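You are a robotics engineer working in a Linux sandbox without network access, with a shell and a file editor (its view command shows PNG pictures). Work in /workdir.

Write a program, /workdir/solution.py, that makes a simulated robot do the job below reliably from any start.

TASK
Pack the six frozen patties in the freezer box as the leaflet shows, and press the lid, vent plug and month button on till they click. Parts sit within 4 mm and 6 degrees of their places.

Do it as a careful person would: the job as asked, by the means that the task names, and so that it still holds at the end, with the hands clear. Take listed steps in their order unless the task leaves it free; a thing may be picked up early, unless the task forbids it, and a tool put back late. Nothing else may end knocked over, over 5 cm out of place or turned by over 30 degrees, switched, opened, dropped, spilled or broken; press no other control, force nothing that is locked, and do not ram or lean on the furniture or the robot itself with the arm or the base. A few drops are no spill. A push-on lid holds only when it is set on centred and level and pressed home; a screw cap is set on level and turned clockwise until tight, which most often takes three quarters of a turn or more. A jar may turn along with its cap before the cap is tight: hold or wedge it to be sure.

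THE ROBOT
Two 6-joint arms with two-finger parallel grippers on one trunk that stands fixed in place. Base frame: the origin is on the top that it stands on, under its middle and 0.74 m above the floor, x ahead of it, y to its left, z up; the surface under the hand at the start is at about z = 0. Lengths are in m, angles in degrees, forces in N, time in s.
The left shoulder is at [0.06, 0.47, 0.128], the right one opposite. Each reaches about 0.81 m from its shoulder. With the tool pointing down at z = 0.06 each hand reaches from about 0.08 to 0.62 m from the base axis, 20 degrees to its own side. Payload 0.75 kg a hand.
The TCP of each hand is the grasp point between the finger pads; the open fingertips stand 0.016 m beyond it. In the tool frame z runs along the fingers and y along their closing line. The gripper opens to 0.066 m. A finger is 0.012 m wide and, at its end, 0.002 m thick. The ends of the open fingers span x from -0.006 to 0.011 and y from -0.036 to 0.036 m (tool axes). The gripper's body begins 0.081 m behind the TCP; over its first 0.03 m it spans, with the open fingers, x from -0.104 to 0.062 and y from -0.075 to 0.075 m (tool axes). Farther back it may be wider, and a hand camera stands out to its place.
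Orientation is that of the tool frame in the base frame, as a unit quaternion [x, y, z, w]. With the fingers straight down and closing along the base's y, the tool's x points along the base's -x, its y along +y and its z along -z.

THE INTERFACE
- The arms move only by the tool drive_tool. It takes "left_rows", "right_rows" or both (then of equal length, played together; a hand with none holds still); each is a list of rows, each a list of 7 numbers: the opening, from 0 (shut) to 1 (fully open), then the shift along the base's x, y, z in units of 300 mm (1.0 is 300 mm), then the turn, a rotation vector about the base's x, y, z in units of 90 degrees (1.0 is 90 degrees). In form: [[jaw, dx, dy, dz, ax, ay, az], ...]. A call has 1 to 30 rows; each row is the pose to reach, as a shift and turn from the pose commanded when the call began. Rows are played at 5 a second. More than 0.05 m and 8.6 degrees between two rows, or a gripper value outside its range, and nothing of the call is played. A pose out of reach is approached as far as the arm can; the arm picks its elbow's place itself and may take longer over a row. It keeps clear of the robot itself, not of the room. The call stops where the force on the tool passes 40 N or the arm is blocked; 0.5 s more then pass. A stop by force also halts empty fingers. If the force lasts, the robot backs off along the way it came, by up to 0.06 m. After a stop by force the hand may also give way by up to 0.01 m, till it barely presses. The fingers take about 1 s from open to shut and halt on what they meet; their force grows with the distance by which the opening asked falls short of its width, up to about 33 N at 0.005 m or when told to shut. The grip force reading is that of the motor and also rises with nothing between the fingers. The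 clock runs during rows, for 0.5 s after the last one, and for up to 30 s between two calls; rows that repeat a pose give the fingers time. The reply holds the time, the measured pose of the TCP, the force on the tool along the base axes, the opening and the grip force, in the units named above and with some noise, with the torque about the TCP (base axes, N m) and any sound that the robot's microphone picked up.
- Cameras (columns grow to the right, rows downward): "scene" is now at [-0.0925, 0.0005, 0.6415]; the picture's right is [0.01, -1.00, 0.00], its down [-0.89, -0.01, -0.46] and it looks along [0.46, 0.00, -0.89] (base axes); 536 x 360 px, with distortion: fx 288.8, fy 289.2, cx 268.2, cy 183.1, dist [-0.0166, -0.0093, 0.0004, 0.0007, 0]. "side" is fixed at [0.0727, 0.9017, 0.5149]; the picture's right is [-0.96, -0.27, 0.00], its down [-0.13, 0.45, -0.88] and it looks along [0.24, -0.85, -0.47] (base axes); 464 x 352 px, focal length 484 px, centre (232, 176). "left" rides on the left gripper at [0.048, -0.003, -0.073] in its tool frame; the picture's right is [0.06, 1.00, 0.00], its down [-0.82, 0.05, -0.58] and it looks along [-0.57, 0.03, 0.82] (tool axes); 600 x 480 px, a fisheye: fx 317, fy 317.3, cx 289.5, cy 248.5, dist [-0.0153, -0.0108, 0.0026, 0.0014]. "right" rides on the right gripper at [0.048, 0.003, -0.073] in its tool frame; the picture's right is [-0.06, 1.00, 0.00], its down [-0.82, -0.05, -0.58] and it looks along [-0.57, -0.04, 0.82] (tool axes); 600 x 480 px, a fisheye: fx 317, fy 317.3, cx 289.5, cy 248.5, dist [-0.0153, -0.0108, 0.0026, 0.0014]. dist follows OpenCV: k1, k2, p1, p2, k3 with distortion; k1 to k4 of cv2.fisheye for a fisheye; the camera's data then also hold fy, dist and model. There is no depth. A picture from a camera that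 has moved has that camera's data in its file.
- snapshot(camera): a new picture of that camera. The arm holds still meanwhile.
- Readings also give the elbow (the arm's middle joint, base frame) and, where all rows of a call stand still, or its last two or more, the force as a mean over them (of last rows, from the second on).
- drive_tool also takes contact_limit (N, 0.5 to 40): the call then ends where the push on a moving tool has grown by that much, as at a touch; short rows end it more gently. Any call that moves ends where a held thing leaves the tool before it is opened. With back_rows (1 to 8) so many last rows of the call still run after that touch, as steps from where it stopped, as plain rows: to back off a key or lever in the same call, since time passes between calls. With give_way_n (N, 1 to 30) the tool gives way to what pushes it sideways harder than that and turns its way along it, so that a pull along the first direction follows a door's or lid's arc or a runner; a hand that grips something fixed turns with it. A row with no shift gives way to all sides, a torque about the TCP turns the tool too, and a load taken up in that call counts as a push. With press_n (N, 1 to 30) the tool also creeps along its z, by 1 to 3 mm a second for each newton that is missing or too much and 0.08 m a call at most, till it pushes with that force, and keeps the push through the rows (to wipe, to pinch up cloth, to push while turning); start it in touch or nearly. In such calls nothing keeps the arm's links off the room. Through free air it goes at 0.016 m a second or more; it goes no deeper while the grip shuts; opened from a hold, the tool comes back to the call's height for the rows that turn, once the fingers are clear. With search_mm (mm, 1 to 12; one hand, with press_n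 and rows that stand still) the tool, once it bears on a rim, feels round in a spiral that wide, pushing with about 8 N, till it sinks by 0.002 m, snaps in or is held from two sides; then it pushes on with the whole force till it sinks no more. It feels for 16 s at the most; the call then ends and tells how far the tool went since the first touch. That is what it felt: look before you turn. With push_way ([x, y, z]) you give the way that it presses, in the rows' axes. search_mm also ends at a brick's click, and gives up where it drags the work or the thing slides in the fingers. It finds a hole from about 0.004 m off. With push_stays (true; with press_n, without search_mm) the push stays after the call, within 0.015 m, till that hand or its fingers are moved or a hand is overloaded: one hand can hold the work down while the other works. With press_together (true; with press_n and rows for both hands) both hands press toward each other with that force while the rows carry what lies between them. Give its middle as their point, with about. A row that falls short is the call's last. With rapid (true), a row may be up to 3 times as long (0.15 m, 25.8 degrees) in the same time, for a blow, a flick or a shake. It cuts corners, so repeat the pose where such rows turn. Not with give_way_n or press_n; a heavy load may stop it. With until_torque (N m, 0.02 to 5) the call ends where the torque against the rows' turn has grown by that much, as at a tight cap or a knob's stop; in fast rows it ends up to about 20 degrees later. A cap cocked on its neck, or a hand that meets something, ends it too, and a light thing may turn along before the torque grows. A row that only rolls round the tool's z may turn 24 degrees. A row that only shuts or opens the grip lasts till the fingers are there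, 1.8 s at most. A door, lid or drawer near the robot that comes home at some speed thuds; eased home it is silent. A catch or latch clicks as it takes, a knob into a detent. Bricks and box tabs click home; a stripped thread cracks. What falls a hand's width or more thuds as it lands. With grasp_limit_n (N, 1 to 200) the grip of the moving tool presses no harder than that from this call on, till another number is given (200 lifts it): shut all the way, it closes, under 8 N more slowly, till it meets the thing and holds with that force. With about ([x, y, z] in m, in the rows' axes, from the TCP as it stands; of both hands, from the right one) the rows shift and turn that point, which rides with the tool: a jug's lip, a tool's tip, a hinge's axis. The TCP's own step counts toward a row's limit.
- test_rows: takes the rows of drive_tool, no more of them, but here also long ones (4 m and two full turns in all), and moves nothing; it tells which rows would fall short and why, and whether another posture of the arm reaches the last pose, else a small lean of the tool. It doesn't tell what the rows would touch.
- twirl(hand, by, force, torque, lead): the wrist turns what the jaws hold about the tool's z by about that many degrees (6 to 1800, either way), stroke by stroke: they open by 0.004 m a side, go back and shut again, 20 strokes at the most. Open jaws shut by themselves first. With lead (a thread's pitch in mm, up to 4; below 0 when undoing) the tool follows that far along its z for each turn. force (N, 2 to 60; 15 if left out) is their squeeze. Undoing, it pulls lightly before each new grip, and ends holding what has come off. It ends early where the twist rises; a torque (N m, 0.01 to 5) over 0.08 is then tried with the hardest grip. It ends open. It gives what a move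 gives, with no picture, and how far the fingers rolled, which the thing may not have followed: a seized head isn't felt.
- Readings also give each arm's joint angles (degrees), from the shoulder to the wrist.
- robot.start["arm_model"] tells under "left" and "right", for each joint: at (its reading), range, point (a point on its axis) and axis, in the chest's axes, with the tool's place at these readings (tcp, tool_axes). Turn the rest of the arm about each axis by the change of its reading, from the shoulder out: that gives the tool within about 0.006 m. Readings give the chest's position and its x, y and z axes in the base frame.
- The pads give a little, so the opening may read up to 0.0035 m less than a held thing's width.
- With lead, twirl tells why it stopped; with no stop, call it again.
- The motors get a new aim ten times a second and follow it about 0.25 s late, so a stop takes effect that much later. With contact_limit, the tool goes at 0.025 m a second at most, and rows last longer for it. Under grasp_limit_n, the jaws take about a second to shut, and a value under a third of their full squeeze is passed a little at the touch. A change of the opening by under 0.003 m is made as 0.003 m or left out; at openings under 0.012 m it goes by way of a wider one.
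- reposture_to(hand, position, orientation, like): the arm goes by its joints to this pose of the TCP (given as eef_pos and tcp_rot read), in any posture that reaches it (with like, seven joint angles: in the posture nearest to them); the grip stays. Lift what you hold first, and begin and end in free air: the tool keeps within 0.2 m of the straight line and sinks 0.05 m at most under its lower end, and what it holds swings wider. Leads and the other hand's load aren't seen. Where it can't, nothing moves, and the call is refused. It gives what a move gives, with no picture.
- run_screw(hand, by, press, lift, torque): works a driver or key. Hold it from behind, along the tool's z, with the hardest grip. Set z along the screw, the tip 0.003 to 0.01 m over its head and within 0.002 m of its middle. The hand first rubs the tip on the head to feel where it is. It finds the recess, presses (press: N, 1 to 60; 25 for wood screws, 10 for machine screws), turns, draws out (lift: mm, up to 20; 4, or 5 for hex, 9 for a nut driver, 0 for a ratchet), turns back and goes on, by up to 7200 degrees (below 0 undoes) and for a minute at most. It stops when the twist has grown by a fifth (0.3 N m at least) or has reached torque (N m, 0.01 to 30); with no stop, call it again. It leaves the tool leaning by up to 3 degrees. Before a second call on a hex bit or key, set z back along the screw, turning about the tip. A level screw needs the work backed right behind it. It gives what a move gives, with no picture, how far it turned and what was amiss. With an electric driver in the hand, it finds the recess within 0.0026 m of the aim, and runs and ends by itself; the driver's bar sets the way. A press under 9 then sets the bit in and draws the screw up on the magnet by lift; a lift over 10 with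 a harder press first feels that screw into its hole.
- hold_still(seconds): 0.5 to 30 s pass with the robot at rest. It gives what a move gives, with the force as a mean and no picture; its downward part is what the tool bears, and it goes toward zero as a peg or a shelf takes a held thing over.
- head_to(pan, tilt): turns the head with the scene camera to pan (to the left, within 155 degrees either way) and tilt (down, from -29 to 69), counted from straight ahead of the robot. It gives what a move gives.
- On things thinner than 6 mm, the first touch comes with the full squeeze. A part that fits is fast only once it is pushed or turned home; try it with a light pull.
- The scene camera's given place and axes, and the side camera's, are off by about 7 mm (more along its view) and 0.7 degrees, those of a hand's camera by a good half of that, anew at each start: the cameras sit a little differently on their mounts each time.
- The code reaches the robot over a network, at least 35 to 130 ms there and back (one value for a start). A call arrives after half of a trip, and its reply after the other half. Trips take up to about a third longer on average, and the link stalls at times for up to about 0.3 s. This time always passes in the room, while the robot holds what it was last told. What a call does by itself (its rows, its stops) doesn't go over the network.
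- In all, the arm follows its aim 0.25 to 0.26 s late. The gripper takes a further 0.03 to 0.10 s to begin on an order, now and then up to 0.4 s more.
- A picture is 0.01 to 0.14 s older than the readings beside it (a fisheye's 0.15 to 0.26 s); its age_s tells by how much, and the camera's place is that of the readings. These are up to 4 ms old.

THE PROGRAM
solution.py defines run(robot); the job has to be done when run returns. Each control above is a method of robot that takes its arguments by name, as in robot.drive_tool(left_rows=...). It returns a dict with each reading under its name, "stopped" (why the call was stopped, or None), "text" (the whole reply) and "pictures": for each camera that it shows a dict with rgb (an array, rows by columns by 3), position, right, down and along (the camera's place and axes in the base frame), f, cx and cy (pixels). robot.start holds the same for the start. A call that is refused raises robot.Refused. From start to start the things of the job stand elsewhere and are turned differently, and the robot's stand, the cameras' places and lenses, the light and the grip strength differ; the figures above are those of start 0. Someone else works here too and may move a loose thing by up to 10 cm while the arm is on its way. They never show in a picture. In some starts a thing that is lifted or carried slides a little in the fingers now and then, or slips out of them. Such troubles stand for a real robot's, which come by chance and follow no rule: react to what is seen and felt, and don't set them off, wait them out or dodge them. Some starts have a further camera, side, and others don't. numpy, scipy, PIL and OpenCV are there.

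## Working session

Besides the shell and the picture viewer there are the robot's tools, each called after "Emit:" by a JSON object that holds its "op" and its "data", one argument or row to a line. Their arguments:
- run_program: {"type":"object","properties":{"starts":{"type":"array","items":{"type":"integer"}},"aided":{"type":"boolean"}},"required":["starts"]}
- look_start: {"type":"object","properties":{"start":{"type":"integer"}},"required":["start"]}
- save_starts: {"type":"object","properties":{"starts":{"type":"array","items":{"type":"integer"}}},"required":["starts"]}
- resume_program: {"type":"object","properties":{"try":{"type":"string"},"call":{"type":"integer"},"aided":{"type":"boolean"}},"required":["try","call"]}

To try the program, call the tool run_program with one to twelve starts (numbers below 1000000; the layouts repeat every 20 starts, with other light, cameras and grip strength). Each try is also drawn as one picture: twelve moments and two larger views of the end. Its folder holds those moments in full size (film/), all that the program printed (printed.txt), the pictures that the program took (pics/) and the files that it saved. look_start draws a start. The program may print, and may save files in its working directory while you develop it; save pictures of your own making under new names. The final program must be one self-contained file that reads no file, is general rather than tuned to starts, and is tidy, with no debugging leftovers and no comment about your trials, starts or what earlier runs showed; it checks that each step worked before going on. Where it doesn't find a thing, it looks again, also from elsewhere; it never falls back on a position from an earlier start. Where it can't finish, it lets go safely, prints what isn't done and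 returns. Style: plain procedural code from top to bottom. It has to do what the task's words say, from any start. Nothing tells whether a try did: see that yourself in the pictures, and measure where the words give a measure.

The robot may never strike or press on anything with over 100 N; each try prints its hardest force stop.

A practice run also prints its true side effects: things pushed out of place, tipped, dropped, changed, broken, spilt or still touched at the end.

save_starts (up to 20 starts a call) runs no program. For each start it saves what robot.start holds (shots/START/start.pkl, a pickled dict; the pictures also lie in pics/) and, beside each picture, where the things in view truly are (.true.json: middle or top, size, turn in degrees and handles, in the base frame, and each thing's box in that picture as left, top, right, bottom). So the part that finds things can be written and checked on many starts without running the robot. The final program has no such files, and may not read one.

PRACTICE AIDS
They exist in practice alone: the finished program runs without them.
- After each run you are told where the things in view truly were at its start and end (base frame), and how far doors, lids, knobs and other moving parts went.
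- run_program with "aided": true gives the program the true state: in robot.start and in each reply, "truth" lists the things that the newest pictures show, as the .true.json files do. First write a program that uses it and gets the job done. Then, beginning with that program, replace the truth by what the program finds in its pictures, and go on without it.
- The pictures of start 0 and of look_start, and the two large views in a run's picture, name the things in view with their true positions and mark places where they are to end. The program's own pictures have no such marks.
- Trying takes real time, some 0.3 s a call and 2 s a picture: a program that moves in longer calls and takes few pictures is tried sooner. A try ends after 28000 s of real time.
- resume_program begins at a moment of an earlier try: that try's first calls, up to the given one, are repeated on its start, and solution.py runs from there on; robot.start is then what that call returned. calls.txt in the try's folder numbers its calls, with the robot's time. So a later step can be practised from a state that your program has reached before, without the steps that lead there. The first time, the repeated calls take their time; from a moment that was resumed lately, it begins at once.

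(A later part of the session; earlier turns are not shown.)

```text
truly, at the end (base frame, m): freezer box middle [0.194, 0.04, 0.037], turned 178.0 degrees; patty rack middle [0.195, 0.039, 0.015], turned 178.0 degrees; frozen patty middle [0.153, 0.039, 0.016], turned -27.0 degrees; frozen patty middle [0.242, 0.037, 0.016], turned 108.0 degrees; patty rack middle [0.193, 0.039, 0.037], turned 178.0 degrees; frozen patty middle [0.145, 0.041, 0.038], turned 70.0 degrees; frozen patty middle [0.236, 0.039, 0.038], turned 7.0 degrees; patty rack middle [0.195, 0.04, 0.059], turned -2.0 degrees; frozen patty middle [0.237, 0.039, 0.06], turned -33.0 degrees; frozen patty middle [0.482, -0.069, 0.012], turned -180.0 degrees; freezer box lid middle [0.48, -0.201, 0.019], turned -90.0 degrees; vent plug middle [0.163, 0.552, 0.007], turned -19.0 degrees; month button middle [0.106, -0.093, 0.007], turned 158.0 degrees; black tray middle [0.382, 0.465, 0.006], turned -90.0 degrees; napkin middle [0.374, 0.726, 0.025], its own corners [[0.411, 0.772, 0.001], [0.25, 0.743, 0.008], [0.405, 0.656, 0.036], [0.496, 0.681, 0.002]], 21% lying open; red tray middle [0.382, -0.165, 0.006], turned -90.0 degrees
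 0.0888 miss [-0.3 -0.4 -3.2 -0.2  0.   0. ] F [ -4.9 -16.   -2. ] 0.0032
  [68] held patty 1.00 n51 at [ 4.6  0.4 21.8] change [ 0.  0.  0. -0. -0.  0.]
  [68] rack 0.75 n109 at [192.3  40.4  47.9] -3.0 moved [-0.  -0.1  0.   0. ] true [0.195, 0.04] z0.048 y-2.0 t0
  [69] held patty 1.00 n51 at [ 4.6  0.4 21.8] change [ 0.1 -0.  -0.   0.   0.  -0. ]
  [69] rack 0.75 n101 at [192.3  40.4  47.9] -3.0 moved [-0.  -0.1 -0.  -0. ] true [0.195, 0.04] z0.048 y-2.0 t0
  [70] held patty 1.00 n51 at [ 4.6  0.5 21.7] change [ 0.   0.  -0.1 -0.   0.   0. ]
   > lower z 0.0887 miss [-0.7 -0.4 -1.3 -0.   0.1 -0.1] F [3.4 6.9 1.9] 0.0013
   > lower z 0.0726 miss [ 0.2 -1.1 -1.8 -0.3  0.1 -0. ] F [1.9 5.1 7.9] 0.0018
   > release opening 0.0563 
  [71] rack 0.74 n163 at [192.4  40.3  47.9] -2.9 moved [ 0.1 -0.   0.   0. ] true [0.195, 0.04] z0.048 y-2.0 t0
  [71] patty 0.95 n60 at [235.1  39.3  52.6] -83.0 moved [-0.4 -0.1  0.7 -0. ] true [0.237, 0.039] z0.052 y-33.0 t0
off patty [-0.7  1.2  0.7]
===== pack [770.2, 436] ('patty', [0.475, -0.08])
TROUBLE a place is out of the right arm's reach
===== survey [770.2, 436] 
  [72] scene
  [73] box 0.80 n205 at [189.8  38.6  73. ] -0.8 moved [-28.8   7.    0.    2.9] true [0.194, 0.04] z0.0 y178.0 t0
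   > survey leaflet [0.546 0.162] lid[ 465 -203] patty[475 -68] plug[150 542] button[ 93 -90] 
===== pack [791.7, 443] ('patty', [0.475, -0.068])
  [74] box 0.97 n214 at [192.7  40.6  72.9] -3.0 moved [ 2.9  2.  -0.1 -2.2] true [0.194, 0.04] z0.0 y178.0 t0
TROUBLE a place is out of the right arm's reach
===== survey [809.9, 448] 
  [75] scene
  [76] box 0.82 n205 at [189.8  38.5  73. ] -0.8 moved [-29.    6.9   0.    2.9] true [0.194, 0.04] z0.0 y178.0 t0
   > survey leaflet [0.546 0.162] lid[ 465 -203] patty[473 -68] plug[150 542] button[ 93 -90] 
===== pack [831.5, 455] ('patty', [0.473, -0.068])
  [77] box 0.88 n215 at [192.7  40.5  72.9] -3.0 moved [ 2.9  2.  -0.1 -2.1] true [0.194, 0.04] z0.0 y178.0 t0
TROUBLE a place is out of the right arm's reach
===== survey [849.9, 460] 
  [78] scene
  [79] box 0.82 n205 at [189.8  38.5  73.1] -0.8 moved [-27.8   6.8   0.1   2.7] true [0.194, 0.04] z0.0 y178.0 t0
   > survey leaflet [0.547 0.164] lid[ 465 -203] patty[475 -68] plug[153 545] button[ 93 -90] 
===== pack [871.8, 467] ('patty', [0.475, -0.068])
  [80] box 0.96 n214 at [192.7  40.5  72.9] -3.0 moved [ 2.8  2.  -0.1 -2.2] true [0.194, 0.04] z0.0 y178.0 t0
TROUBLE a place is out of the right arm's reach
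GAVE UP
END [899.0, 474]

start 119: the program ran to its end; ended at 1188 s after 651 calls; force stops 0; side effects: none; picture: runs/013_start119/film.png
truly, at the start (base frame, m): freezer box middle [0.326, 0.088, 0.037], turned 99.0 degrees; patty rack middle [0.345, 0.458, 0.015], turned -90.0 degrees; frozen patty middle [0.282, 0.319, 0.012], turned -90.0 degrees; frozen patty middle [0.382, 0.319, 0.012], turned 40.0 degrees; patty rack middle [0.482, 0.458, 0.015], turned -90.0 degrees; frozen patty middle [0.482, 0.319, 0.012], turned -20.0 degrees; frozen patty middle [0.282, -0.119, 0.012], turned 110.0 degrees; patty rack middle [0.341, -0.258, 0.015], turned -90.0 degrees; frozen patty middle [0.382, -0.119, 0.012], turned 50.0 degrees; frozen patty middle [0.482, -0.119, 0.012], turned -180.0 degrees; freezer box lid middle [0.48, -0.251, 0.019], turned -90.0 degrees; vent plug middle [0.178, 0.481, 0.007], turned -46.0 degrees; month button middle [0.087, -0.269, 0.007], turned -66.0 degrees; red tray middle [0.382, -0.215, 0.006], turned -90.0 degrees; freezer box leaflet middle [0.643, 0.1, 0.133], turned -90.0 degrees; black tray middle [0.382, 0.415, 0.006], turned -90.0 degrees
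truly, at the end (base frame, m): freezer box middle [0.211, 0.015, 0.037], turned -176.0 degrees; patty rack middle [0.212, 0.016, 0.015], turned -176.0 degrees; frozen patty middle [0.17, 0.013, 0.016], turned -29.0 degrees; frozen patty middle [0.253, 0.019, 0.016], turned 74.0 degrees; patty rack middle [0.213, 0.016, 0.037], turned -176.0 degrees; frozen patty middle [0.169, 0.013, 0.038], turned 72.0 degrees; frozen patty middle [0.258, 0.02, 0.038], turned 29.0 degrees; patty rack middle [0.212, 0.016, 0.059], turned 4.0 degrees; frozen patty middle [0.255, 0.018, 0.06], turned -9.0 degrees; frozen patty middle [0.169, 0.013, 0.06], turned 71.0 degrees; freezer box lid middle [0.211, 0.015, 0.08], turned 4.0 degrees; vent plug middle [0.178, 0.481, 0.007], turned -46.0 degrees; month button middle [0.087, -0.269, 0.007], turned -66.0 degrees; black tray middle [0.382, 0.415, 0.006], turned -90.0 degrees; napkin middle [0.374, 0.676, 0.025], its own corners [[0.411, 0.722, 0.001], [0.25, 0.693, 0.008], [0.405, 0.606, 0.036], [0.496, 0.631, 0.002]], 21% lying open; red tray middle [0.382, -0.215, 0.006], turned -90.0 degrees
t0
off lid [-0.3 -0.5  0.1]
===== pack [1015.5, 555] ('plug', [0.163, 0.48])
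  [94] lid 1.00 n181 at [208.1  14.4  77.1] 1.5 moved [-19.    5.1  -0.    0.4] true [0.211, 0.015] z0.065 y4.0 t0
  [95] plug 0.63 n137 at [176.8 476.5   2.5] 0.0 moved [14.3 -3.5  0.5  0. ] true [0.178, 0.481] z0.0 y-46.0 t0
  [96] plug 0.57 n136 at [178.7 477.2   0.9] -0.0 moved [ 1.9  0.7 -1.6 -0. ] true [0.178, 0.481] z0.0 y-46.0 t0
   > lower z 0.0214 miss [  0.2   1.  -62.5  -0.    0.1   0. ] F [-1.5 -0.5  3.5] 0.0625
TROUBLE something is in the fingers' way at the plug
===== survey [1060.5, 578] 
  [97] scene
  [98] lid 1.00 n169 at [208.5  13.9  77.1] 1.6 moved [ 6.  -3.6  0.2 -4.4] true [0.211, 0.015] z0.065 y4.0 t0
   > survey leaflet [0.553 0.119] plug[170 477] button[  90 -275] 
===== pack [1072.8, 584] ('plug', [0.17, 0.477])
  [99] plug 0.70 n138 at [178.3 477.    1.7] 0.0 moved [ 8.3 -0.5 -0.3  0. ] true [0.178, 0.481] z0.0 y-46.0 t0
  [100] plug 0.60 n136 at [178.5 477.3   1.2] -0.0 moved [ 0.3  0.3 -0.5 -0. ] true [0.178, 0.481] z0.0 y-46.0 t0
   > lower z 0.0217 miss [  1.7   0.5 -80.5  -0.   -0.6   0. ] F [-1.  -0.2  2.3] 0.0805
TROUBLE something is in the fingers' way at the plug
===== survey [1102.2, 602] 
  [101] scene
  [102] lid 1.00 n170 at [208.6  13.6  77.1] 1.6 moved [ 6.1 -3.9  0.2 -4.4] true [0.211, 0.015] z0.065 y4.0 t0
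   > survey leaflet [0.554 0.119] plug[170 477] button[  90 -275] 
===== pack [1114.7, 608] ('plug', [0.17, 0.477])
  [103] plug 0.71 n137 at [178.7 477.    1.5] -0.0 moved [ 8.7 -0.5 -0.5 -0. ] true [0.178, 0.481] z0.0 y-46.0 t0
  [104] plug 0.54 n136 at [178.9 477.2   1.2] -0.0 moved [ 0.2  0.2 -0.4 -0. ] true [0.178, 0.481] z0.0 y-46.0 t0
   > lower z 0.0217 miss [  1.4   0.7 -80.7  -0.1  -0.9   0. ] F [-2.3  0.1  0.8] 0.0807
TROUBLE something is in the fingers' way at the plug
===== survey [1144.1, 626] 
  [105] scene
  [106] lid 1.00 n173 at [208.7  13.5  77. ] 1.7 moved [ 6.2 -4.   0.1 -4.3] true [0.211, 0.015] z0.065 y4.0 t0
   > survey leaflet [0.554 0.118] plug[170 477] button[  90 -275] 
===== pack [1156.6, 632] ('plug', [0.17, 0.477])
  [107] plug 0.72 n137 at [178.5 476.9   2.1] 0.0 moved [ 8.5 -0.6  0.1  0. ] true [0.178, 0.481] z0.0 y-46.0 t0
  [108] plug 0.52 n136 at [178.8 477.2   1.7] -0.0 moved [ 0.2  0.2 -0.4 -0. ] true [0.178, 0.481] z0.0 y-46.0 t0
   > lower z 0.0222 miss [  1.6   0.6 -80.1  -0.1  -0.7   0.1] F [-2.2 -1.6  1.5] 0.0801
TROUBLE something is in the fingers' way at the plug
GAVE UP
END [1188.2, 651]

start 104: the program ran to its end; ended at 1243 s after 676 calls; force stops 0; side effects: none; picture: runs/013_start104/film.png
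truly, at the start (base frame, m): freezer box middle [0.337, 0.061, 0.037], turned -164.0 degrees; patty rack middle [0.345, 0.458, 0.015], turned -90.0 degrees; frozen patty middle [0.282, 0.319, 0.012], turned -90.0 degrees; frozen patty middle [0.382, 0.319, 0.012], turned 40.0 degrees; patty rack middle [0.482, 0.458, 0.015], turned -90.0 degrees; frozen patty middle [0.482, 0.319, 0.012], turned -20.0 degrees; frozen patty middle [0.282, -0.119, 0.012], turned 110.0 degrees; patty rack middle [0.341, -0.258, 0.015], turned -90.0 degrees; frozen patty middle [0.382, -0.119, 0.012], turned 50.0 degrees; frozen patty middle [0.482, -0.119, 0.012], turned -180.0 degrees; freezer box lid middle [0.48, -0.251, 0.019], turned -90.0 degrees; vent plug middle [0.163, 0.328, 0.007], turned 118.0 degrees; month button middle [0.108, -0.183, 0.007], turned 87.0 degrees; red tray middle [0.382, -0.215, 0.006], turned -90.0 degrees; black tray middle [0.382, 0.415, 0.006], turned -90.0 degrees; freezer box leaflet middle [0.643, 0.1, 0.133], turned -90.0 degrees
truly, at the end (base frame, m): freezer box middle [0.209, 0.019, 0.037], turned -179.0 degrees; patty rack middle [0.208, 0.018, 0.015], turned -179.0 degrees; frozen patty middle [0.161, 0.017, 0.016], turned -26.0 degrees; frozen patty middle [0.249, 0.019, 0.016], turned 122.0 degrees; patty rack middle [0.209, 0.02, 0.037], turned -179.0 degrees; frozen patty middle [0.164, 0.018, 0.038], turned 103.0 degrees; frozen patty middle [0.251, 0.021, 0.038], turned 32.0 degrees; patty rack middle [0.209, 0.019, 0.059], turned 1.0 degrees; frozen patty middle [0.252, 0.019, 0.06], turned -28.0 degrees; frozen patty middle [0.166, 0.019, 0.06], turned 72.0 degrees; freezer box lid middle [0.209, 0.019, 0.08], turned 1.0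 degrees; vent plug middle [0.155, 0.018, 0.085], turned 82.0 degrees; month button middle [0.263, 0.02, 0.085], turned 99.0 degrees; black tray middle [0.382, 0.415, 0.006], turned -90.0 degrees; napkin middle [0.374, 0.676, 0.025], its own corners [[0.411, 0.722, 0.001], [0.25, 0.693, 0.008], [0.405, 0.606, 0.036], [0.496, 0.631, 0.002]], 21% lying open; red tray middle [0.382, -0.215, 0.006], turned -90.0 degrees
.8] -39.8 moved [-0.5 -0.5  1.6  0. ] true [0.155, 0.017] z0.077 y81.0 t13
off plug [ 0.2 -1.7  1.7]
   > lower z 0.1107 miss [-0.1 -0.  -1.4  0.2 -0.1  0.3] F [-0.1  1.8  8. ] 0.0014
SOUND [1118.1, 604] heard: snap
   > press 12 9 13 14 16 6 True
  [99] lid 1.00 n168 at [208.1  17.2  76.5] 0.4 moved [ 0.1 -1.  -0.6  0.2] true [0.209, 0.018] z0.065 y1.0 t0
  [99] plug 0.64 n137 at [153.8  17.   77.7] -39.8 moved [-0.1  0.7  0.5 -0. ] true [0.155, 0.017] z0.077 y81.0 t0
off plug [0.  0.1 1.2]
===== pack [1125.1, 609] ('button', [0.1, -0.178])
  [100] lid 1.00 n157 at [214.9  20.   77.6] 1.4 moved [6.8 2.8 1.1 1. ] true [0.209, 0.018] z0.065 y1.0 t0
  [101] button 0.73 n135 at [ 115.  -179.1    0.4] 0.0 moved [15.  -1.6 -1.6  0. ] true [0.108, -0.183] z0.0 y87.0 t0
  [102] button 0.87 n135 at [ 114.6 -179.8    1.5] 0.0 moved [-0.4 -0.8  1.1  0. ] true [0.108, -0.183] z0.0 y87.0 t0
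   > lower z 0.0220 miss [-0.3 -0.8 -0.5 -0.   0.1 -0.2] F [-0.2  1.2  3.5] 0.0005
   > grasp right yaw 80 wrist 1 room 0.050 opening 0.0349 
  [103] held button 0.83 n113 at [ 3.4 -0.3 21.1] change [ 0.6 -0.3  0.5  0.  -0.3 -0. ]
  [104] held button 0.80 n113 at [ 3.6 -0.3 20.6] change [ 0.2  0.  -0.5  0.   0.1  0. ]
  [104] lid 1.00 n139 at [214.4  19.2  77.1] 1.6 moved [-0.5 -0.8 -0.5  0.2] true [0.209, 0.018] z0.065 y1.0 t0
  [105] held button 0.79 n113 at [ 3.6 -0.3 20.5] change [ 0.   0.  -0.  -0.   0.1  0. ]
  [105] lid 1.00 n134 at [214.3  19.2  77.1] 1.5 moved [-0.1  0.1  0.  -0.1] true [0.209, 0.018] z0.065 y1.0 t0
  [106] held button 0.78 n113 at [ 3.6 -0.3 20.6] change [-0.  -0.   0.  -0.  -0.1 -0. ]
   > lower z 0.1016 miss [ 0.2 -0.7  0.8 -0.4  0.1  0.2] F [ 0.6 -0.3  4.2] -0.0008
   > lower z 0.0987 miss [-0.2 -0.6 -1.5 -0.4 -0.  -0. ] F [ 6.3 15.3  5.7] 0.0015
   > release opening 0.0468 
  [107] lid 1.00 n151 at [214.3  19.5  76.9] 1.7 moved [ 0.   0.3 -0.2  0.2] true [0.209, 0.018] z0.065 y1.0 t0
  [107] button 0.75 n135 at [268.7  21.2  78.6] 11.6 moved [-0.1 -0.3  1.5  0. ] true [0.263, 0.02] z0.079 y98.0 t0
off button [0.  0.  1.7]
   > lower z 0.1104 miss [ 0.  -0.3 -1.9 -0.2 -0.2 -0.1] F [0.4 0.4 3.6] 0.0019
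SOUND [1227.2, 669] heard: snap
   > press 5 7 12 8 8 13 12 16 18 21 18 21 12 True
  [108] lid 1.00 n151 at [214.3  20.   76.4] 1.9 moved [-0.1  0.5 -0.5  0.2] true [0.209, 0.019] z0.065 y1.0 t0
  [108] button 0.76 n135 at [268.5  21.5  77.9] 11.6 moved [-0.2  0.3  0.9  0. ] true [0.263, 0.02] z0.077 y99.0 t0
off button [-0.2 -0.4  1.5]
END [1242.6, 676]

start 106: the program ran to its end; ended at 1190 s after 648 calls; force stops 0; side effects: none; picture: runs/013_start106/film.png
truly, at the start (base frame, m): freezer box middle [0.179, 0.097, 0.037], turned -179.0 degrees; patty rack middle [0.295, 0.408, 0.015], turned -90.0 degrees; frozen patty middle [0.232, 0.269, 0.012], turned -90.0 degrees; frozen patty middle [0.332, 0.269, 0.012], turned 40.0 degrees; patty rack middle [0.432, 0.408, 0.015], turned -90.0 degrees; frozen patty middle [0.432, 0.269, 0.012], turned -20.0 degrees; frozen patty middle [0.232, -0.169, 0.012], turned 110.0 degrees; patty rack middle [0.291, -0.308, 0.015], turned -90.0 degrees; frozen patty middle [0.332, -0.169, 0.012], turned 50.0 degrees; frozen patty middle [0.432, -0.169, 0.012], turned -180.0 degrees; freezer box lid middle [0.43, -0.301, 0.019], turned -90.0 degrees; vent plug middle [0.196, 0.473, 0.011], turned 135.0 degrees; month button middle [0.111, -0.232, 0.007], turned 1.0 degrees; red tray middle [0.332, -0.265, 0.006], turned -90.0 degrees; freezer box leaflet middle [0.593, 0.05, 0.133], turned -90.0 degrees; black tray middle [0.332, 0.365, 0.006], turned -90.0 degrees
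truly, at the end (base frame, m): freezer box middle [0.216, 0.002, 0.037], turned 179.0 degrees; patty rack middle [0.216, 0.002, 0.015], turned 179.0 degrees; frozen patty middle [0.172, 0.004, 0.016], turned -26.0 degrees; frozen patty middle [0.259, 0.001, 0.016], turned 101.0 degrees; patty rack middle [0.216, 0.002, 0.037], turned 179.0 degrees; frozen patty middle [0.172, 0.003, 0.038], turned 72.0 degrees; frozen patty middle [0.258, 0.001, 0.038], turned -2.0 degrees; patty rack middle [0.217, 0.002, 0.059], turned -1.0 degrees; frozen patty middle [0.259, 0.002, 0.06], turned -29.0 degrees; frozen patty middle [0.173, 0.001, 0.06], turned 78.0 degrees; freezer box lid middle [0.216, 0.002, 0.08], turned -1.0 degrees; vent plug middle [0.196, 0.473, 0.011], turned 135.0 degrees; month button middle [0.111, -0.232, 0.007], turned 1.0 degrees; black tray middle [0.332, 0.365, 0.006], turned -90.0 degrees; napkin middle [0.324, 0.626, 0.025], its own corners [[0.361, 0.672, 0.001], [0.2, 0.643, 0.008], [0.355, 0.556, 0.036], [0.446, 0.581, 0.002]], 21% lying open; red tray middle [0.332, -0.265, 0.006], turned -90.0 degrees
2  1.3  0.6]
===== pack [997.2, 558] ('plug', [0.193, 0.477])
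  [92] lid 1.00 n180 at [216.7   3.   77.2] 0.6 moved [-7.6  2.8 -0.3  0.4] true [0.216, 0.002] z0.065 y-1.0 t0
  [93] plug 0.73 n137 at [197.4 471.    2.3] -0.0 moved [ 4.9 -6.5  0.3 -0. ] true [0.196, 0.473] z0.004 y135.0 t0
  [94] plug 0.64 n137 at [196.5 472.2   2.8] -0.0 moved [-0.9  1.2  0.6 -0. ] true [0.196, 0.473] z0.004 y135.0 t0
   > lower z 0.0233 miss [ -3.    0.6 -52.6  -0.   -0.3  -0. ] F [ 4.9 -0.3  2.8] 0.0526
TROUBLE something is in the fingers' way at the plug
===== survey [1051.7, 583] 
  [95] scene
  [96] lid 1.00 n180 at [217.5   3.6  77.2] 0.5 moved [-10.    3.6   0.3   0.5] true [0.216, 0.002] z0.065 y-1.0 t0
   > survey leaflet [0.513 0.064] plug[200 480] button[ 113 -233] 
===== pack [1066.4, 589] ('plug', [0.2, 0.48])
  [97] plug 0.74 n136 at [196.3 471.6   2.9] -0.0 moved [-3.7 -8.4  0.9 -0. ] true [0.196, 0.473] z0.004 y135.0 t0
  [98] plug 0.72 n136 at [196.3 472.4   3.1] 0.0 moved [-0.   0.7  0.2  0. ] true [0.196, 0.473] z0.004 y135.0 t0
   > lower z 0.0236 miss [ -2.1  -0.5 -11.9   0.    0.3   0. ] F [ 1.4 -0.6  5.5] 0.0119
TROUBLE something is in the fingers' way at the plug
===== survey [1094.3, 602] 
  [99] scene
  [100] lid 1.00 n180 at [217.2   3.2  77.2] 0.2 moved [-10.3   3.2   0.2   0.2] true [0.216, 0.002] z0.065 y-1.0 t0
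   > survey leaflet [0.512 0.063] plug[198 477] button[ 113 -235] 
===== pack [1106.5, 608] ('plug', [0.198, 0.477])
  [101] plug 0.74 n137 at [197.  471.7   2.6] -0.0 moved [-0.5 -5.8  0.6 -0. ] true [0.196, 0.473] z0.004 y135.0 t0
  [102] plug 0.72 n136 at [196.5 472.3   2.7] 0.0 moved [-0.5  0.6  0.1  0. ] true [0.196, 0.473] z0.004 y135.0 t0
   > lower z 0.0232 miss [ -0.5   0.3 -13.    0.   -0.1   0.1] F [-0.8  0.1  2. ] 0.013
TROUBLE something is in the fingers' way at the plug
===== survey [1133.8, 621] 
  [103] scene
  [104] lid 1.00 n181 at [217.6   3.2  77.2] 0.2 moved [-9.9  3.2  0.3  0.2] true [0.216, 0.002] z0.065 y-1.0 t0
   > survey leaflet [0.513 0.061] plug[200 480] button[ 113 -235] 
===== pack [1146.1, 627] ('plug', [0.2, 0.48])
  [105] plug 0.75 n136 at [196.8 472.1   2.6] 0.0 moved [-3.2 -7.9  0.6  0. ] true [0.196, 0.473] z0.004 y135.0 t0
  [106] plug 0.60 n136 at [196.8 472.2   2.7] -0.0 moved [-0.   0.1  0.1 -0. ] true [0.196, 0.473] z0.004 y135.0 t0
   > lower z 0.0232 miss [ -2.8   0.7 -54.6   0.    0.    0.2] F [3.  0.3 3.9] 0.0546
TROUBLE something is in the fingers' way at the plug
GAVE UP
END [1190.0, 648]

start 108: the program ran to its end; ended at 1187 s after 669 calls; force stops 0; side effects: none; picture: runs/013_start108/film.png
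truly, at the start (base frame, m): freezer box middle [0.287, -0.008, 0.037], turned -14.0 degrees; patty rack middle [0.345, 0.358, 0.015], turned -90.0 degrees; frozen patty middle [0.282, 0.219, 0.012], turned -90.0 degrees; frozen patty middle [0.382, 0.219, 0.012], turned 40.0 degrees; patty rack middle [0.482, 0.358, 0.015], turned -90.0 degrees; frozen patty middle [0.482, 0.219, 0.012], turned -20.0 degrees; frozen patty middle [0.282, -0.219, 0.012], turned 110.0 degrees; patty rack middle [0.341, -0.358, 0.015], turned -90.0 degrees; frozen patty middle [0.382, -0.219, 0.012], turned 50.0 degrees; frozen patty middle [0.482, -0.219, 0.012], turned -180.0 degrees; freezer box lid middle [0.48, -0.351, 0.019], turned -90.0 degrees; vent plug middle [0.115, 0.298, 0.007], turned -26.0 degrees; month button middle [0.252, -0.33, 0.011], turned -107.0 degrees; red tray middle [0.382, -0.315, 0.006], turned -90.0 degrees; black tray middle [0.382, 0.315, 0.006], turned -90.0 degrees; freezer box leaflet middle [0.643, 0.0, 0.133], turned -90.0 degrees
truly, at the end (base frame, m): freezer box middle [0.213, -0.001, 0.037], turned 0.0 degrees; patty rack middle [0.214, -0.001, 0.015], turned -180.0 degrees; frozen patty middle [0.171, -0.001, 0.016], turned 26.0 degrees; frozen patty middle [0.257, -0.001, 0.016], turned 91.0 degrees; patty rack middle [0.214, 0.0, 0.037], turned -180.0 degrees; frozen patty middle [0.167, 0.001, 0.038], turned 76.0 degrees; frozen patty middle [0.257, 0.001, 0.038], turned 28.0 degrees; patty rack middle [0.214, 0.0, 0.059], turned 0.0 degrees; frozen patty middle [0.258, 0.0, 0.06], turned -30.0 degrees; frozen patty middle [0.171, 0.0, 0.06], turned 69.0 degrees; freezer box lid middle [0.213, -0.001, 0.08], turned 0.0 degrees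; vent plug middle [0.159, -0.001, 0.085], turned -48.0 degrees; month button middle [0.267, -0.001, 0.086], turned -48.0 degrees; napkin middle [0.374, 0.576, 0.025], its own corners [[0.412, 0.621, 0.001], [0.251, 0.593, 0.008], [0.405, 0.506, 0.036], [0.496, 0.531, 0.002]], 21% lying open; red tray middle [0.382, -0.315, 0.006], turned -90.0 degrees; black tray middle [0.382, 0.315, 0.006], turned -90.0 degrees
6 -3.6 -0.8 -0. ] true [0.159, -0.002] z0.078 y-47.0 t11
off plug [ 0.2 -4.8 -0.4]
   > lower z 0.1105 miss [-0.5  0.7 -2.8  0.3  0.1 -0.1] F [-0.4 -3.1  7.9] 0.0028
SOUND [1054.6, 593] heard: snap
   > press 5 7 10 14 12 -1 True
  [93] lid 1.00 n170 at [219.1  -5.1  77.4] -0.1 moved [ 0.1 -1.1  0.4  0.1] true [0.213, -0.001] z0.065 y0.0 t0
  [93] plug 0.64 n137 at [164.7  -4.7  78.1] -20.3 moved [-0.   3.9  1.1  0. ] true [0.159, -0.001] z0.077 y-48.0 t0
off plug [0.  0.3 0.7]
===== pack [1061.5, 598] ('button', [0.248, -0.33])
  [94] lid 1.00 n145 at [215.4  -1.1  77.6] -1.1 moved [-3.6  3.9  0.1 -0.9] true [0.213, -0.001] z0.065 y0.0 t0
  [95] button 0.72 n136 at [ 254.4 -331.     2.6] -0.0 moved [ 6.9 -1.   0.6 -0. ] true [0.252, -0.33] z0.004 y-107.0 t0
  [96] button 0.88 n135 at [ 253.9 -330.6    3.7] 0.0 moved [-0.5  0.3  1.1  0. ] true [0.252, -0.33] z0.004 y-107.0 t0
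   > lower z 0.0242 miss [ 0.  -0.1 -0.3  0.1  0.1  0.2] F [0.8 0.8 5.1] 0.0003
   > grasp right yaw 30 wrist -6 room 0.123 opening 0.0349 
  [97] held button 0.95 n112 at [ 2.1 -0.1 19.6] change [-0.7 -0.1  0.3 -0.  -0.2 -0. ]
  [98] held button 0.79 n112 at [ 2.4 -0.1 19. ] change [ 0.3  0.  -0.6 -0.   0.3  0. ]
  [98] lid 1.00 n128 at [214.7  -1.   76.9] -0.8 moved [-0.7  0.1 -0.6  0.2] true [0.213, -0.001] z0.065 y0.0 t0
  [99] held button 0.79 n112 at [ 2.5 -0.  18.8] change [ 0.1  0.  -0.2 -0.   0.3  0. ]
  [99] lid 1.00 n117 at [214.7  -0.8  76.9] -0.9 moved [-0.   0.2 -0.  -0.1] true [0.213, -0.001] z0.065 y0.0 t0
  [100] held button 0.78 n112 at [ 2.5 -0.  18.9] change [-0.1 -0.   0.1 -0.  -0.1 -0. ]
   > lower z 0.0999 miss [-0.2  0.3 -0.2 -0.1  0.2  0.2] F [1.7 3.9 2.8] 0.0002
   > lower z 0.0968 miss [-0.2  0.3 -2.6 -0.1  0.  -0. ] F [ -3.9 -10.1   0.8] 0.0026
   > release opening 0.0469 
  [101] lid 1.00 n148 at [215.1  -1.   77. ] -1.0 moved [ 0.4 -0.2  0.  -0.1] true [0.213, -0.001] z0.065 y0.0 t0
  [101] button 0.76 n135 at [269.3  -2.7  78.6] 59.1 moved [-0.  -0.7  1.7  0. ] true [0.267, -0.001] z0.079 y-48.0 t0
off button [-0.2 -0.7  1.7]
   > lower z 0.1105 miss [ 0.  -0.5 -9.  -0.2  0.   0. ] F [-0.1  1.2  3.1] 0.009
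   > press 4 3 0 -2 3 9 12 13 8 8 9 13 13 18 22 19 4 False
  [102] lid 1.00 n151 at [214.9  -1.1  76.3] -1.0 moved [-0.1 -0.1 -0.7  0. ] true [0.213, -0.001] z0.065 y0.0 t0
  [102] button 0.73 n135 at [269.   -2.7  78.3] 59.1 moved [-0.3 -0.   1.3  0. ] true [0.267, -0.001] z0.079 y-48.0 t0
off button [-0.3 -0.6  2. ]
NO CLICK button
END [1187.0, 669]

start 109: the program ran to its end; ended at 1220 s after 674 calls; force stops 0; side effects: none; picture: runs/013_start109/film.png
truly, at the start (base frame, m): freezer box middle [0.238, 0.165, 0.037], turned -123.0 degrees; patty rack middle [0.295, 0.508, 0.015], turned -90.0 degrees; frozen patty middle [0.232, 0.369, 0.012], turned -90.0 degrees; frozen patty middle [0.332, 0.369, 0.012], turned 40.0 degrees; patty rack middle [0.432, 0.508, 0.015], turned -90.0 degrees; frozen patty middle [0.432, 0.369, 0.012], turned -20.0 degrees; frozen patty middle [0.232, -0.069, 0.012], turned 110.0 degrees; patty rack middle [0.291, -0.208, 0.015], turned -90.0 degrees; frozen patty middle [0.332, -0.069, 0.012], turned 50.0 degrees; frozen patty middle [0.432, -0.069, 0.012], turned -180.0 degrees; freezer box lid middle [0.43, -0.201, 0.019], turned -90.0 degrees; vent plug middle [0.2, 0.461, 0.011], turned 12.0 degrees; month button middle [0.09, -0.063, 0.007], turned 50.0 degrees; red tray middle [0.332, -0.165, 0.006], turned -90.0 degrees; black tray middle [0.332, 0.465, 0.006], turned -90.0 degrees; freezer box leaflet middle [0.593, 0.15, 0.133], turned -90.0 degrees
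truly, at the end (base frame, m): freezer box middle [0.196, 0.043, 0.037], turned 178.0 degrees; patty rack middle [0.196, 0.043, 0.015], turned 178.0 degrees; frozen patty middle [0.15, 0.044, 0.016], turned -29.0 degrees; frozen patty middle [0.239, 0.042, 0.016], turned 100.0 degrees; patty rack middle [0.196, 0.044, 0.037], turned 178.0 degrees; frozen patty middle [0.153, 0.045, 0.038], turned 69.0 degrees; frozen patty middle [0.239, 0.042, 0.038], turned 18.0 degrees; patty rack middle [0.196, 0.044, 0.059], turned -2.0 degrees; frozen patty middle [0.24, 0.042, 0.06], turned -43.0 degrees; frozen patty middle [0.152, 0.046, 0.06], turned 76.0 degrees; freezer box lid middle [0.196, 0.043, 0.08], turned -2.0 degrees; vent plug middle [0.142, 0.045, 0.084], turned -67.0 degrees; month button middle [0.251, 0.041, 0.086], turned 165.0 degrees; black tray middle [0.332, 0.465, 0.006], turned -90.0 degrees; napkin middle [0.324, 0.726, 0.025], its own corners [[0.361, 0.772, 0.001], [0.2, 0.743, 0.008], [0.355, 0.656, 0.036], [0.446, 0.681, 0.002]], 21% lying open; red tray middle [0.332, -0.165, 0.006], turned -90.0 degrees
167 at [208.7  41.4  77.4] -1.8 moved [18.8 -0.   0.1 -1. ] true [0.194, 0.04] z0.065 y-1.0 t0
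  [92] button 0.71 n136 at [103.5 -59.5   1.2] -0.0 moved [21.  10.5 -0.8 -0. ] true [0.09, -0.063] z0.0 y50.0 t0
  [93] button 0.79 n135 at [104.1 -59.5   0.6] 0.0 moved [ 0.6 -0.  -0.5  0. ] true [0.09, -0.063] z0.0 y50.0 t0
   > lower z 0.0211 miss [-0.2 -1.  -3.4 -0.5  0.2  0.1] F [-0.5 -5.5 14.3] 0.0034
   > grasp right yaw -30 wrist -113 room 0.026 opening 0.0348 
  [94] held button 0.93 n112 at [ 3.3 -0.1 16.7] change [ 0.5 -0.1 -0.  -0.   0.3 -0. ]
  [95] held button 0.79 n112 at [ 3.6 -0.  16. ] change [ 0.3  0.1 -0.6 -0.1  0.2  0. ]
  [95] lid 0.98 n118 at [210.5  44.8  77.3] -2.9 moved [ 1.8  3.4 -0.1 -1.1] true [0.196, 0.043] z0.065 y-3.0 t0
  [96] held button 0.80 n111 at [ 3.6  0.  16. ] change [-0.   0.  -0.  -0.1 -0.1  0. ]
  [96] lid 0.98 n113 at [210.5  44.7  77.4] -2.9 moved [-0.  -0.1  0.1 -0. ] true [0.196, 0.043] z0.065 y-3.0 t0
  [97] held button 0.77 n111 at [ 3.7  0.  16. ] change [ 0.   0.  -0.  -0.1  0.1  0. ]
   > lower z 0.0970 miss [ 0.9 -0.7 -3.3 -0.3  0.  -0. ] F [2.5 6.6 6.5] 0.0033
  [98] held button 0.83 n112 at [ 3.6  0.  16.1] change [-0.  -0.   0.1 -0.1  0.   0. ]
  [98] lid 0.98 n113 at [210.4  44.7  77.4] -2.9 moved [-0. -0.  0.  0.] true [0.196, 0.043] z0.065 y-2.0 t0
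  [99] held button 0.79 n112 at [ 3.7  0.1 15.9] change [ 0.1  0.  -0.1 -0.1  0.   0. ]
  [99] lid 0.98 n112 at [210.5  44.8  77.5] -2.9 moved [ 0.   0.1  0.1 -0. ] true [0.196, 0.043] z0.065 y-2.0 t0
  [100] held button 0.79 n112 at [ 3.7  0.1 16. ] change [-0.   0.   0.  -0.1 -0.   0. ]
   > lower z 0.0970 miss [ 0.3  0.3 -1.3  0.  -0.1  0.1] F [2.6 6.2 2.5] 0.0013
   > lower z 0.0944 miss [-0.1 -0.4 -1.9 -0.3  0.  -0. ] F [0.4 2.3 5.1] 0.0019
   > release opening 0.0470 
  [101] lid 0.97 n144 at [210.6  45.3  77.3] -2.8 moved [ 0.1  0.5 -0.1  0.1] true [0.196, 0.043] z0.065 y-2.0 t0
  [101] button 0.76 n135 at [264.8  42.3  78.9] 117.1 moved [-0.2 -0.2  1.5 -0. ] true [0.25, 0.041] z0.079 y165.0 t0
off button [-0.2 -0.3  1.6]
   > lower z 0.1108 miss [ 0.8 -0.3 -1.5  0.1  0.1 -0.2] F [ 9.4 25.1  2.5] 0.0015
   > press -0 3 -1 1 2 -3 -3 3 -2 5 12 5 14 11 8 11 5 False
  [102] lid 0.98 n146 at [210.5  45.1  76.4] -2.8 moved [-0.  -0.2 -0.9  0. ] true [0.196, 0.043] z0.065 y-2.0 t0
  [102] button 0.76 n135 at [265.1  42.2  78.4] 117.1 moved [ 0.3 -0.1  1.1 -0. ] true [0.251, 0.041] z0.079 y165.0 t0
off button [ 0.2 -0.2  2. ]
NO CLICK button
END [1219.9, 674]

start 110: the program ran to its end; ended at 1236 s after 661 calls; force stops 0; side effects: none; picture: runs/013_start110/film.png
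truly, at the start (base frame, m): freezer box middle [0.174, 0.032, 0.037], turned 63.0 degrees; patty rack middle [0.295, 0.408, 0.015], turned -90.0 degrees; frozen patty middle [0.232, 0.269, 0.012], turned -90.0 degrees; frozen patty middle [0.332, 0.269, 0.012], turned 40.0 degrees; patty rack middle [0.432, 0.408, 0.015], turned -90.0 degrees; frozen patty middle [0.432, 0.269, 0.012], turned -20.0 degrees; frozen patty middle [0.232, -0.169, 0.012], turned 110.0 degrees; patty rack middle [0.291, -0.308, 0.015], turned -90.0 degrees; frozen patty middle [0.332, -0.169, 0.012], turned 50.0 degrees; frozen patty middle [0.432, -0.169, 0.012], turned -180.0 degrees; freezer box lid middle [0.43, -0.301, 0.019], turned -90.0 degrees; vent plug middle [0.213, 0.447, 0.011], turned -5.0 degrees; month button middle [0.006, -0.242, 0.007], turned -15.0 degrees; freezer box leaflet middle [0.593, 0.05, 0.133], turned -90.0 degrees; red tray middle [0.332, -0.265, 0.006], turned -90.0 degrees; black tray middle [0.332, 0.365, 0.006], turned -90.0 degrees
truly, at the end (base frame, m): freezer box middle [0.214, 0.001, 0.037], turned 4.0 degrees; patty rack middle [0.214, 0.0, 0.015], turned -176.0 degrees; frozen patty middle [0.17, -0.001, 0.016], turned -23.0 degrees; frozen patty middle [0.256, 0.003, 0.016], turned 106.0 degrees; patty rack middle [0.214, 0.002, 0.037], turned -176.0 degrees; frozen patty middle [0.171, 0.0, 0.038], turned 77.0 degrees; frozen patty middle [0.256, 0.003, 0.038], turned 31.0 degrees; patty rack middle [0.215, 0.002, 0.059], turned 4.0 degrees; frozen patty middle [0.172, -0.001, 0.06], turned 81.0 degrees; freezer box lid middle [0.214, 0.001, 0.08], turned 3.0 degrees; vent plug middle [0.161, -0.002, 0.085], turned -81.0 degrees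; month button middle [0.268, 0.004, 0.085], turned -23.0 degrees; black tray middle [0.332, 0.365, 0.006], turned -90.0 degrees; napkin middle [0.324, 0.626, 0.025], its own corners [[0.362, 0.671, 0.001], [0.201, 0.643, 0.008], [0.355, 0.556, 0.036], [0.446, 0.581, 0.002]], 21% lying open; red tray middle [0.332, -0.265, 0.006], turned -90.0 degrees
 [-0.2 -2.3  0.2 -0. ] true [0.16, -0.002] z0.079 y-81.0 t7
off plug [ 0.1 -2.9  0.4]
   > lower z 0.1104 miss [ 0.2 -0.5 -2.2 -0.  -0.1 -0. ] F [0.8 1.5 8.1] 0.0022
SOUND [1096.6, 587] heard: snap
   > press 9 10 12 12 12 14 15 6 True
  [95] lid 1.00 n170 at [201.8   1.6  76.8] 4.0 moved [ 0.4 -1.2 -0.1  0.2] true [0.214, 0.001] z0.065 y3.0 t0
  [95] plug 0.61 n137 at [147.5  -2.1  77.9] -76.1 moved [0.2 1.6 1.  0. ] true [0.16, -0.002] z0.078 y-81.0 t1
off plug [-0.1  0.1  1.2]
===== pack [1103.5, 592] ('button', [-0.01, -0.245])
  [96] lid 0.98 n170 at [221.1  -3.5  77.3] 2.6 moved [19.4 -5.   0.5 -1.4] true [0.214, 0.001] z0.065 y3.0 t0
  [97] button 0.77 n135 at [  11.2 -245.1    0.4] 0.0 moved [21.2 -0.1 -1.6  0. ] true [0.006, -0.242] z0.0 y-15.0 t0
  [98] button 0.83 n135 at [  11.7 -245.6    0.5] 0.0 moved [ 0.5 -0.4  0.1  0. ] true [0.006, -0.242] z0.0 y-15.0 t0
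   > lower z 0.0210 miss [-1.2  1.   0.3 -0.1  0.1  0.2] F [0.2 1.7 5.2] -0.0003
   > grasp right yaw 100 wrist -2 room 0.104 opening 0.0350 
  [99] held button 0.77 n115 at [ 1.   0.1 20.1] change [-1.8  0.1  0.8 -0.  -0.5  0. ]
  [100] held button 0.82 n115 at [ 1.5  0.2 19.5] change [ 0.5  0.1 -0.6 -0.1  0.9 -0. ]
  [100] lid 1.00 n121 at [220.6  -4.3  77.3] 2.6 moved [-0.5 -0.8 -0.   0.1] true [0.214, 0.001] z0.065 y3.0 t0
  [101] held button 0.79 n115 at [ 1.7  0.2 19.3] change [ 0.2 -0.  -0.3 -0.   0.1 -0. ]
  [101] lid 1.00 n120 at [220.6  -4.1  77.3] 2.7 moved [0.  0.2 0.  0. ] true [0.214, 0.001] z0.065 y3.0 t0
  [102] held button 0.81 n115 at [ 1.4  0.3 19.5] change [-0.2  0.   0.2 -0.  -0.4  0. ]
   > lower z 0.1005 miss [-0.2 -0.3 -0.8  0.1 -0.2  0.1] F [ -7.6 -15.8  -3.1] 0.0008
   > lower z 0.0978 miss [-0.2 -0.4 -2.1 -0.4  0.3 -0. ] F [ 5.5 11.6 11.4] 0.0021
   > release opening 0.0470 
  [103] lid 1.00 n155 at [220.7  -3.5  77.1] 2.8 moved [ 0.1  0.5 -0.2  0.2] true [0.214, 0.001] z0.065 y3.0 t0
  [103] button 0.73 n135 at [275.1  -1.1  78.9] -7.3 moved [-0.1 -0.2  1.5  0. ] true [0.268, 0.004] z0.079 y-23.0 t0
off button [ 0.  -0.3  1.8]
   > lower z 0.1106 miss [-0.4  0.4  0.9  0.   0.1 -0.2] F [0.7 2.9 0.5] -0.0009
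SOUND [1220.8, 654] heard: snap
   > press 2 3 0 5 3 11 16 12 18 16 15 16 22 -2 True
  [104] lid 1.00 n154 at [220.8  -3.5  76.4] 2.8 moved [ 0.   0.1 -0.7  0. ] true [0.214, 0.001] z0.065 y3.0 t0
  [104] button 0.72 n135 at [275.   -1.3  78. ] -7.3 moved [-0.1 -0.1  1.   0. ] true [0.268, 0.004] z0.077 y-23.0 t0
off button [-0.1 -0.5  1.6]
END [1236.0, 661]

start 113: the program ran to its end; ended at 1086 s after 624 calls; force stops 0; side effects: none; picture: runs/013_start113/film.png
truly, at the start (base frame, m): freezer box middle [0.285, 0.137, 0.037], turned -13.0 degrees; patty rack middle [0.345, 0.458, 0.015], turned -90.0 degrees; frozen patty middle [0.282, 0.319, 0.012], turned -90.0 degrees; frozen patty middle [0.382, 0.319, 0.012], turned 40.0 degrees; patty rack middle [0.482, 0.458, 0.015], turned -90.0 degrees; frozen patty middle [0.482, 0.319, 0.012], turned -20.0 degrees; frozen patty middle [0.282, -0.119, 0.012], turned 110.0 degrees; patty rack middle [0.341, -0.258, 0.015], turned -90.0 degrees; frozen patty middle [0.382, -0.119, 0.012], turned 50.0 degrees; frozen patty middle [0.482, -0.119, 0.012], turned -180.0 degrees; freezer box lid middle [0.48, -0.251, 0.019], turned -90.0 degrees; vent plug middle [0.139, 0.363, 0.007], turned -157.0 degrees; month button middle [0.137, -0.257, 0.007], turned 165.0 degrees; red tray middle [0.382, -0.215, 0.006], turned -90.0 degrees; black tray middle [0.382, 0.415, 0.006], turned -90.0 degrees; freezer box leaflet middle [0.643, 0.1, 0.133], turned -90.0 degrees
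truly, at the end (base frame, m): freezer box middle [0.199, 0.01, 0.037], turned -1.0 degrees; patty rack middle [0.2, 0.009, 0.015], turned 179.0 degrees; frozen patty middle [0.155, 0.014, 0.016], turned -29.0 degrees; frozen patty middle [0.242, 0.009, 0.016], turned 101.0 degrees; patty rack middle [0.2, 0.009, 0.037], turned 179.0 degrees; frozen patty middle [0.155, 0.011, 0.038], turned 71.0 degrees; frozen patty middle [0.242, 0.011, 0.038], turned 38.0 degrees; patty rack middle [0.201, 0.009, 0.059], turned -1.0 degrees; frozen patty middle [0.242, 0.009, 0.06], turned -22.0 degrees; frozen patty middle [0.156, 0.012, 0.06], turned 89.0 degrees; freezer box lid middle [0.199, 0.01, 0.08], turned -1.0 degrees; vent plug middle [0.139, 0.363, 0.007], turned -157.0 degrees; month button middle [0.137, -0.257, 0.007], turned 165.0 degrees; black tray middle [0.382, 0.415, 0.006], turned -90.0 degrees; napkin middle [0.374, 0.676, 0.025], its own corners [[0.412, 0.721, 0.001], [0.251, 0.693, 0.008], [0.405, 0.606, 0.036], [0.496, 0.631, 0.002]], 21% lying open; red tray middle [0.382, -0.215, 0.006], turned -90.0 degrees
-1.0 t0
off lid [-0.8 -0.4  0.2]
===== pack [920.9, 532] ('plug', [0.138, 0.355])
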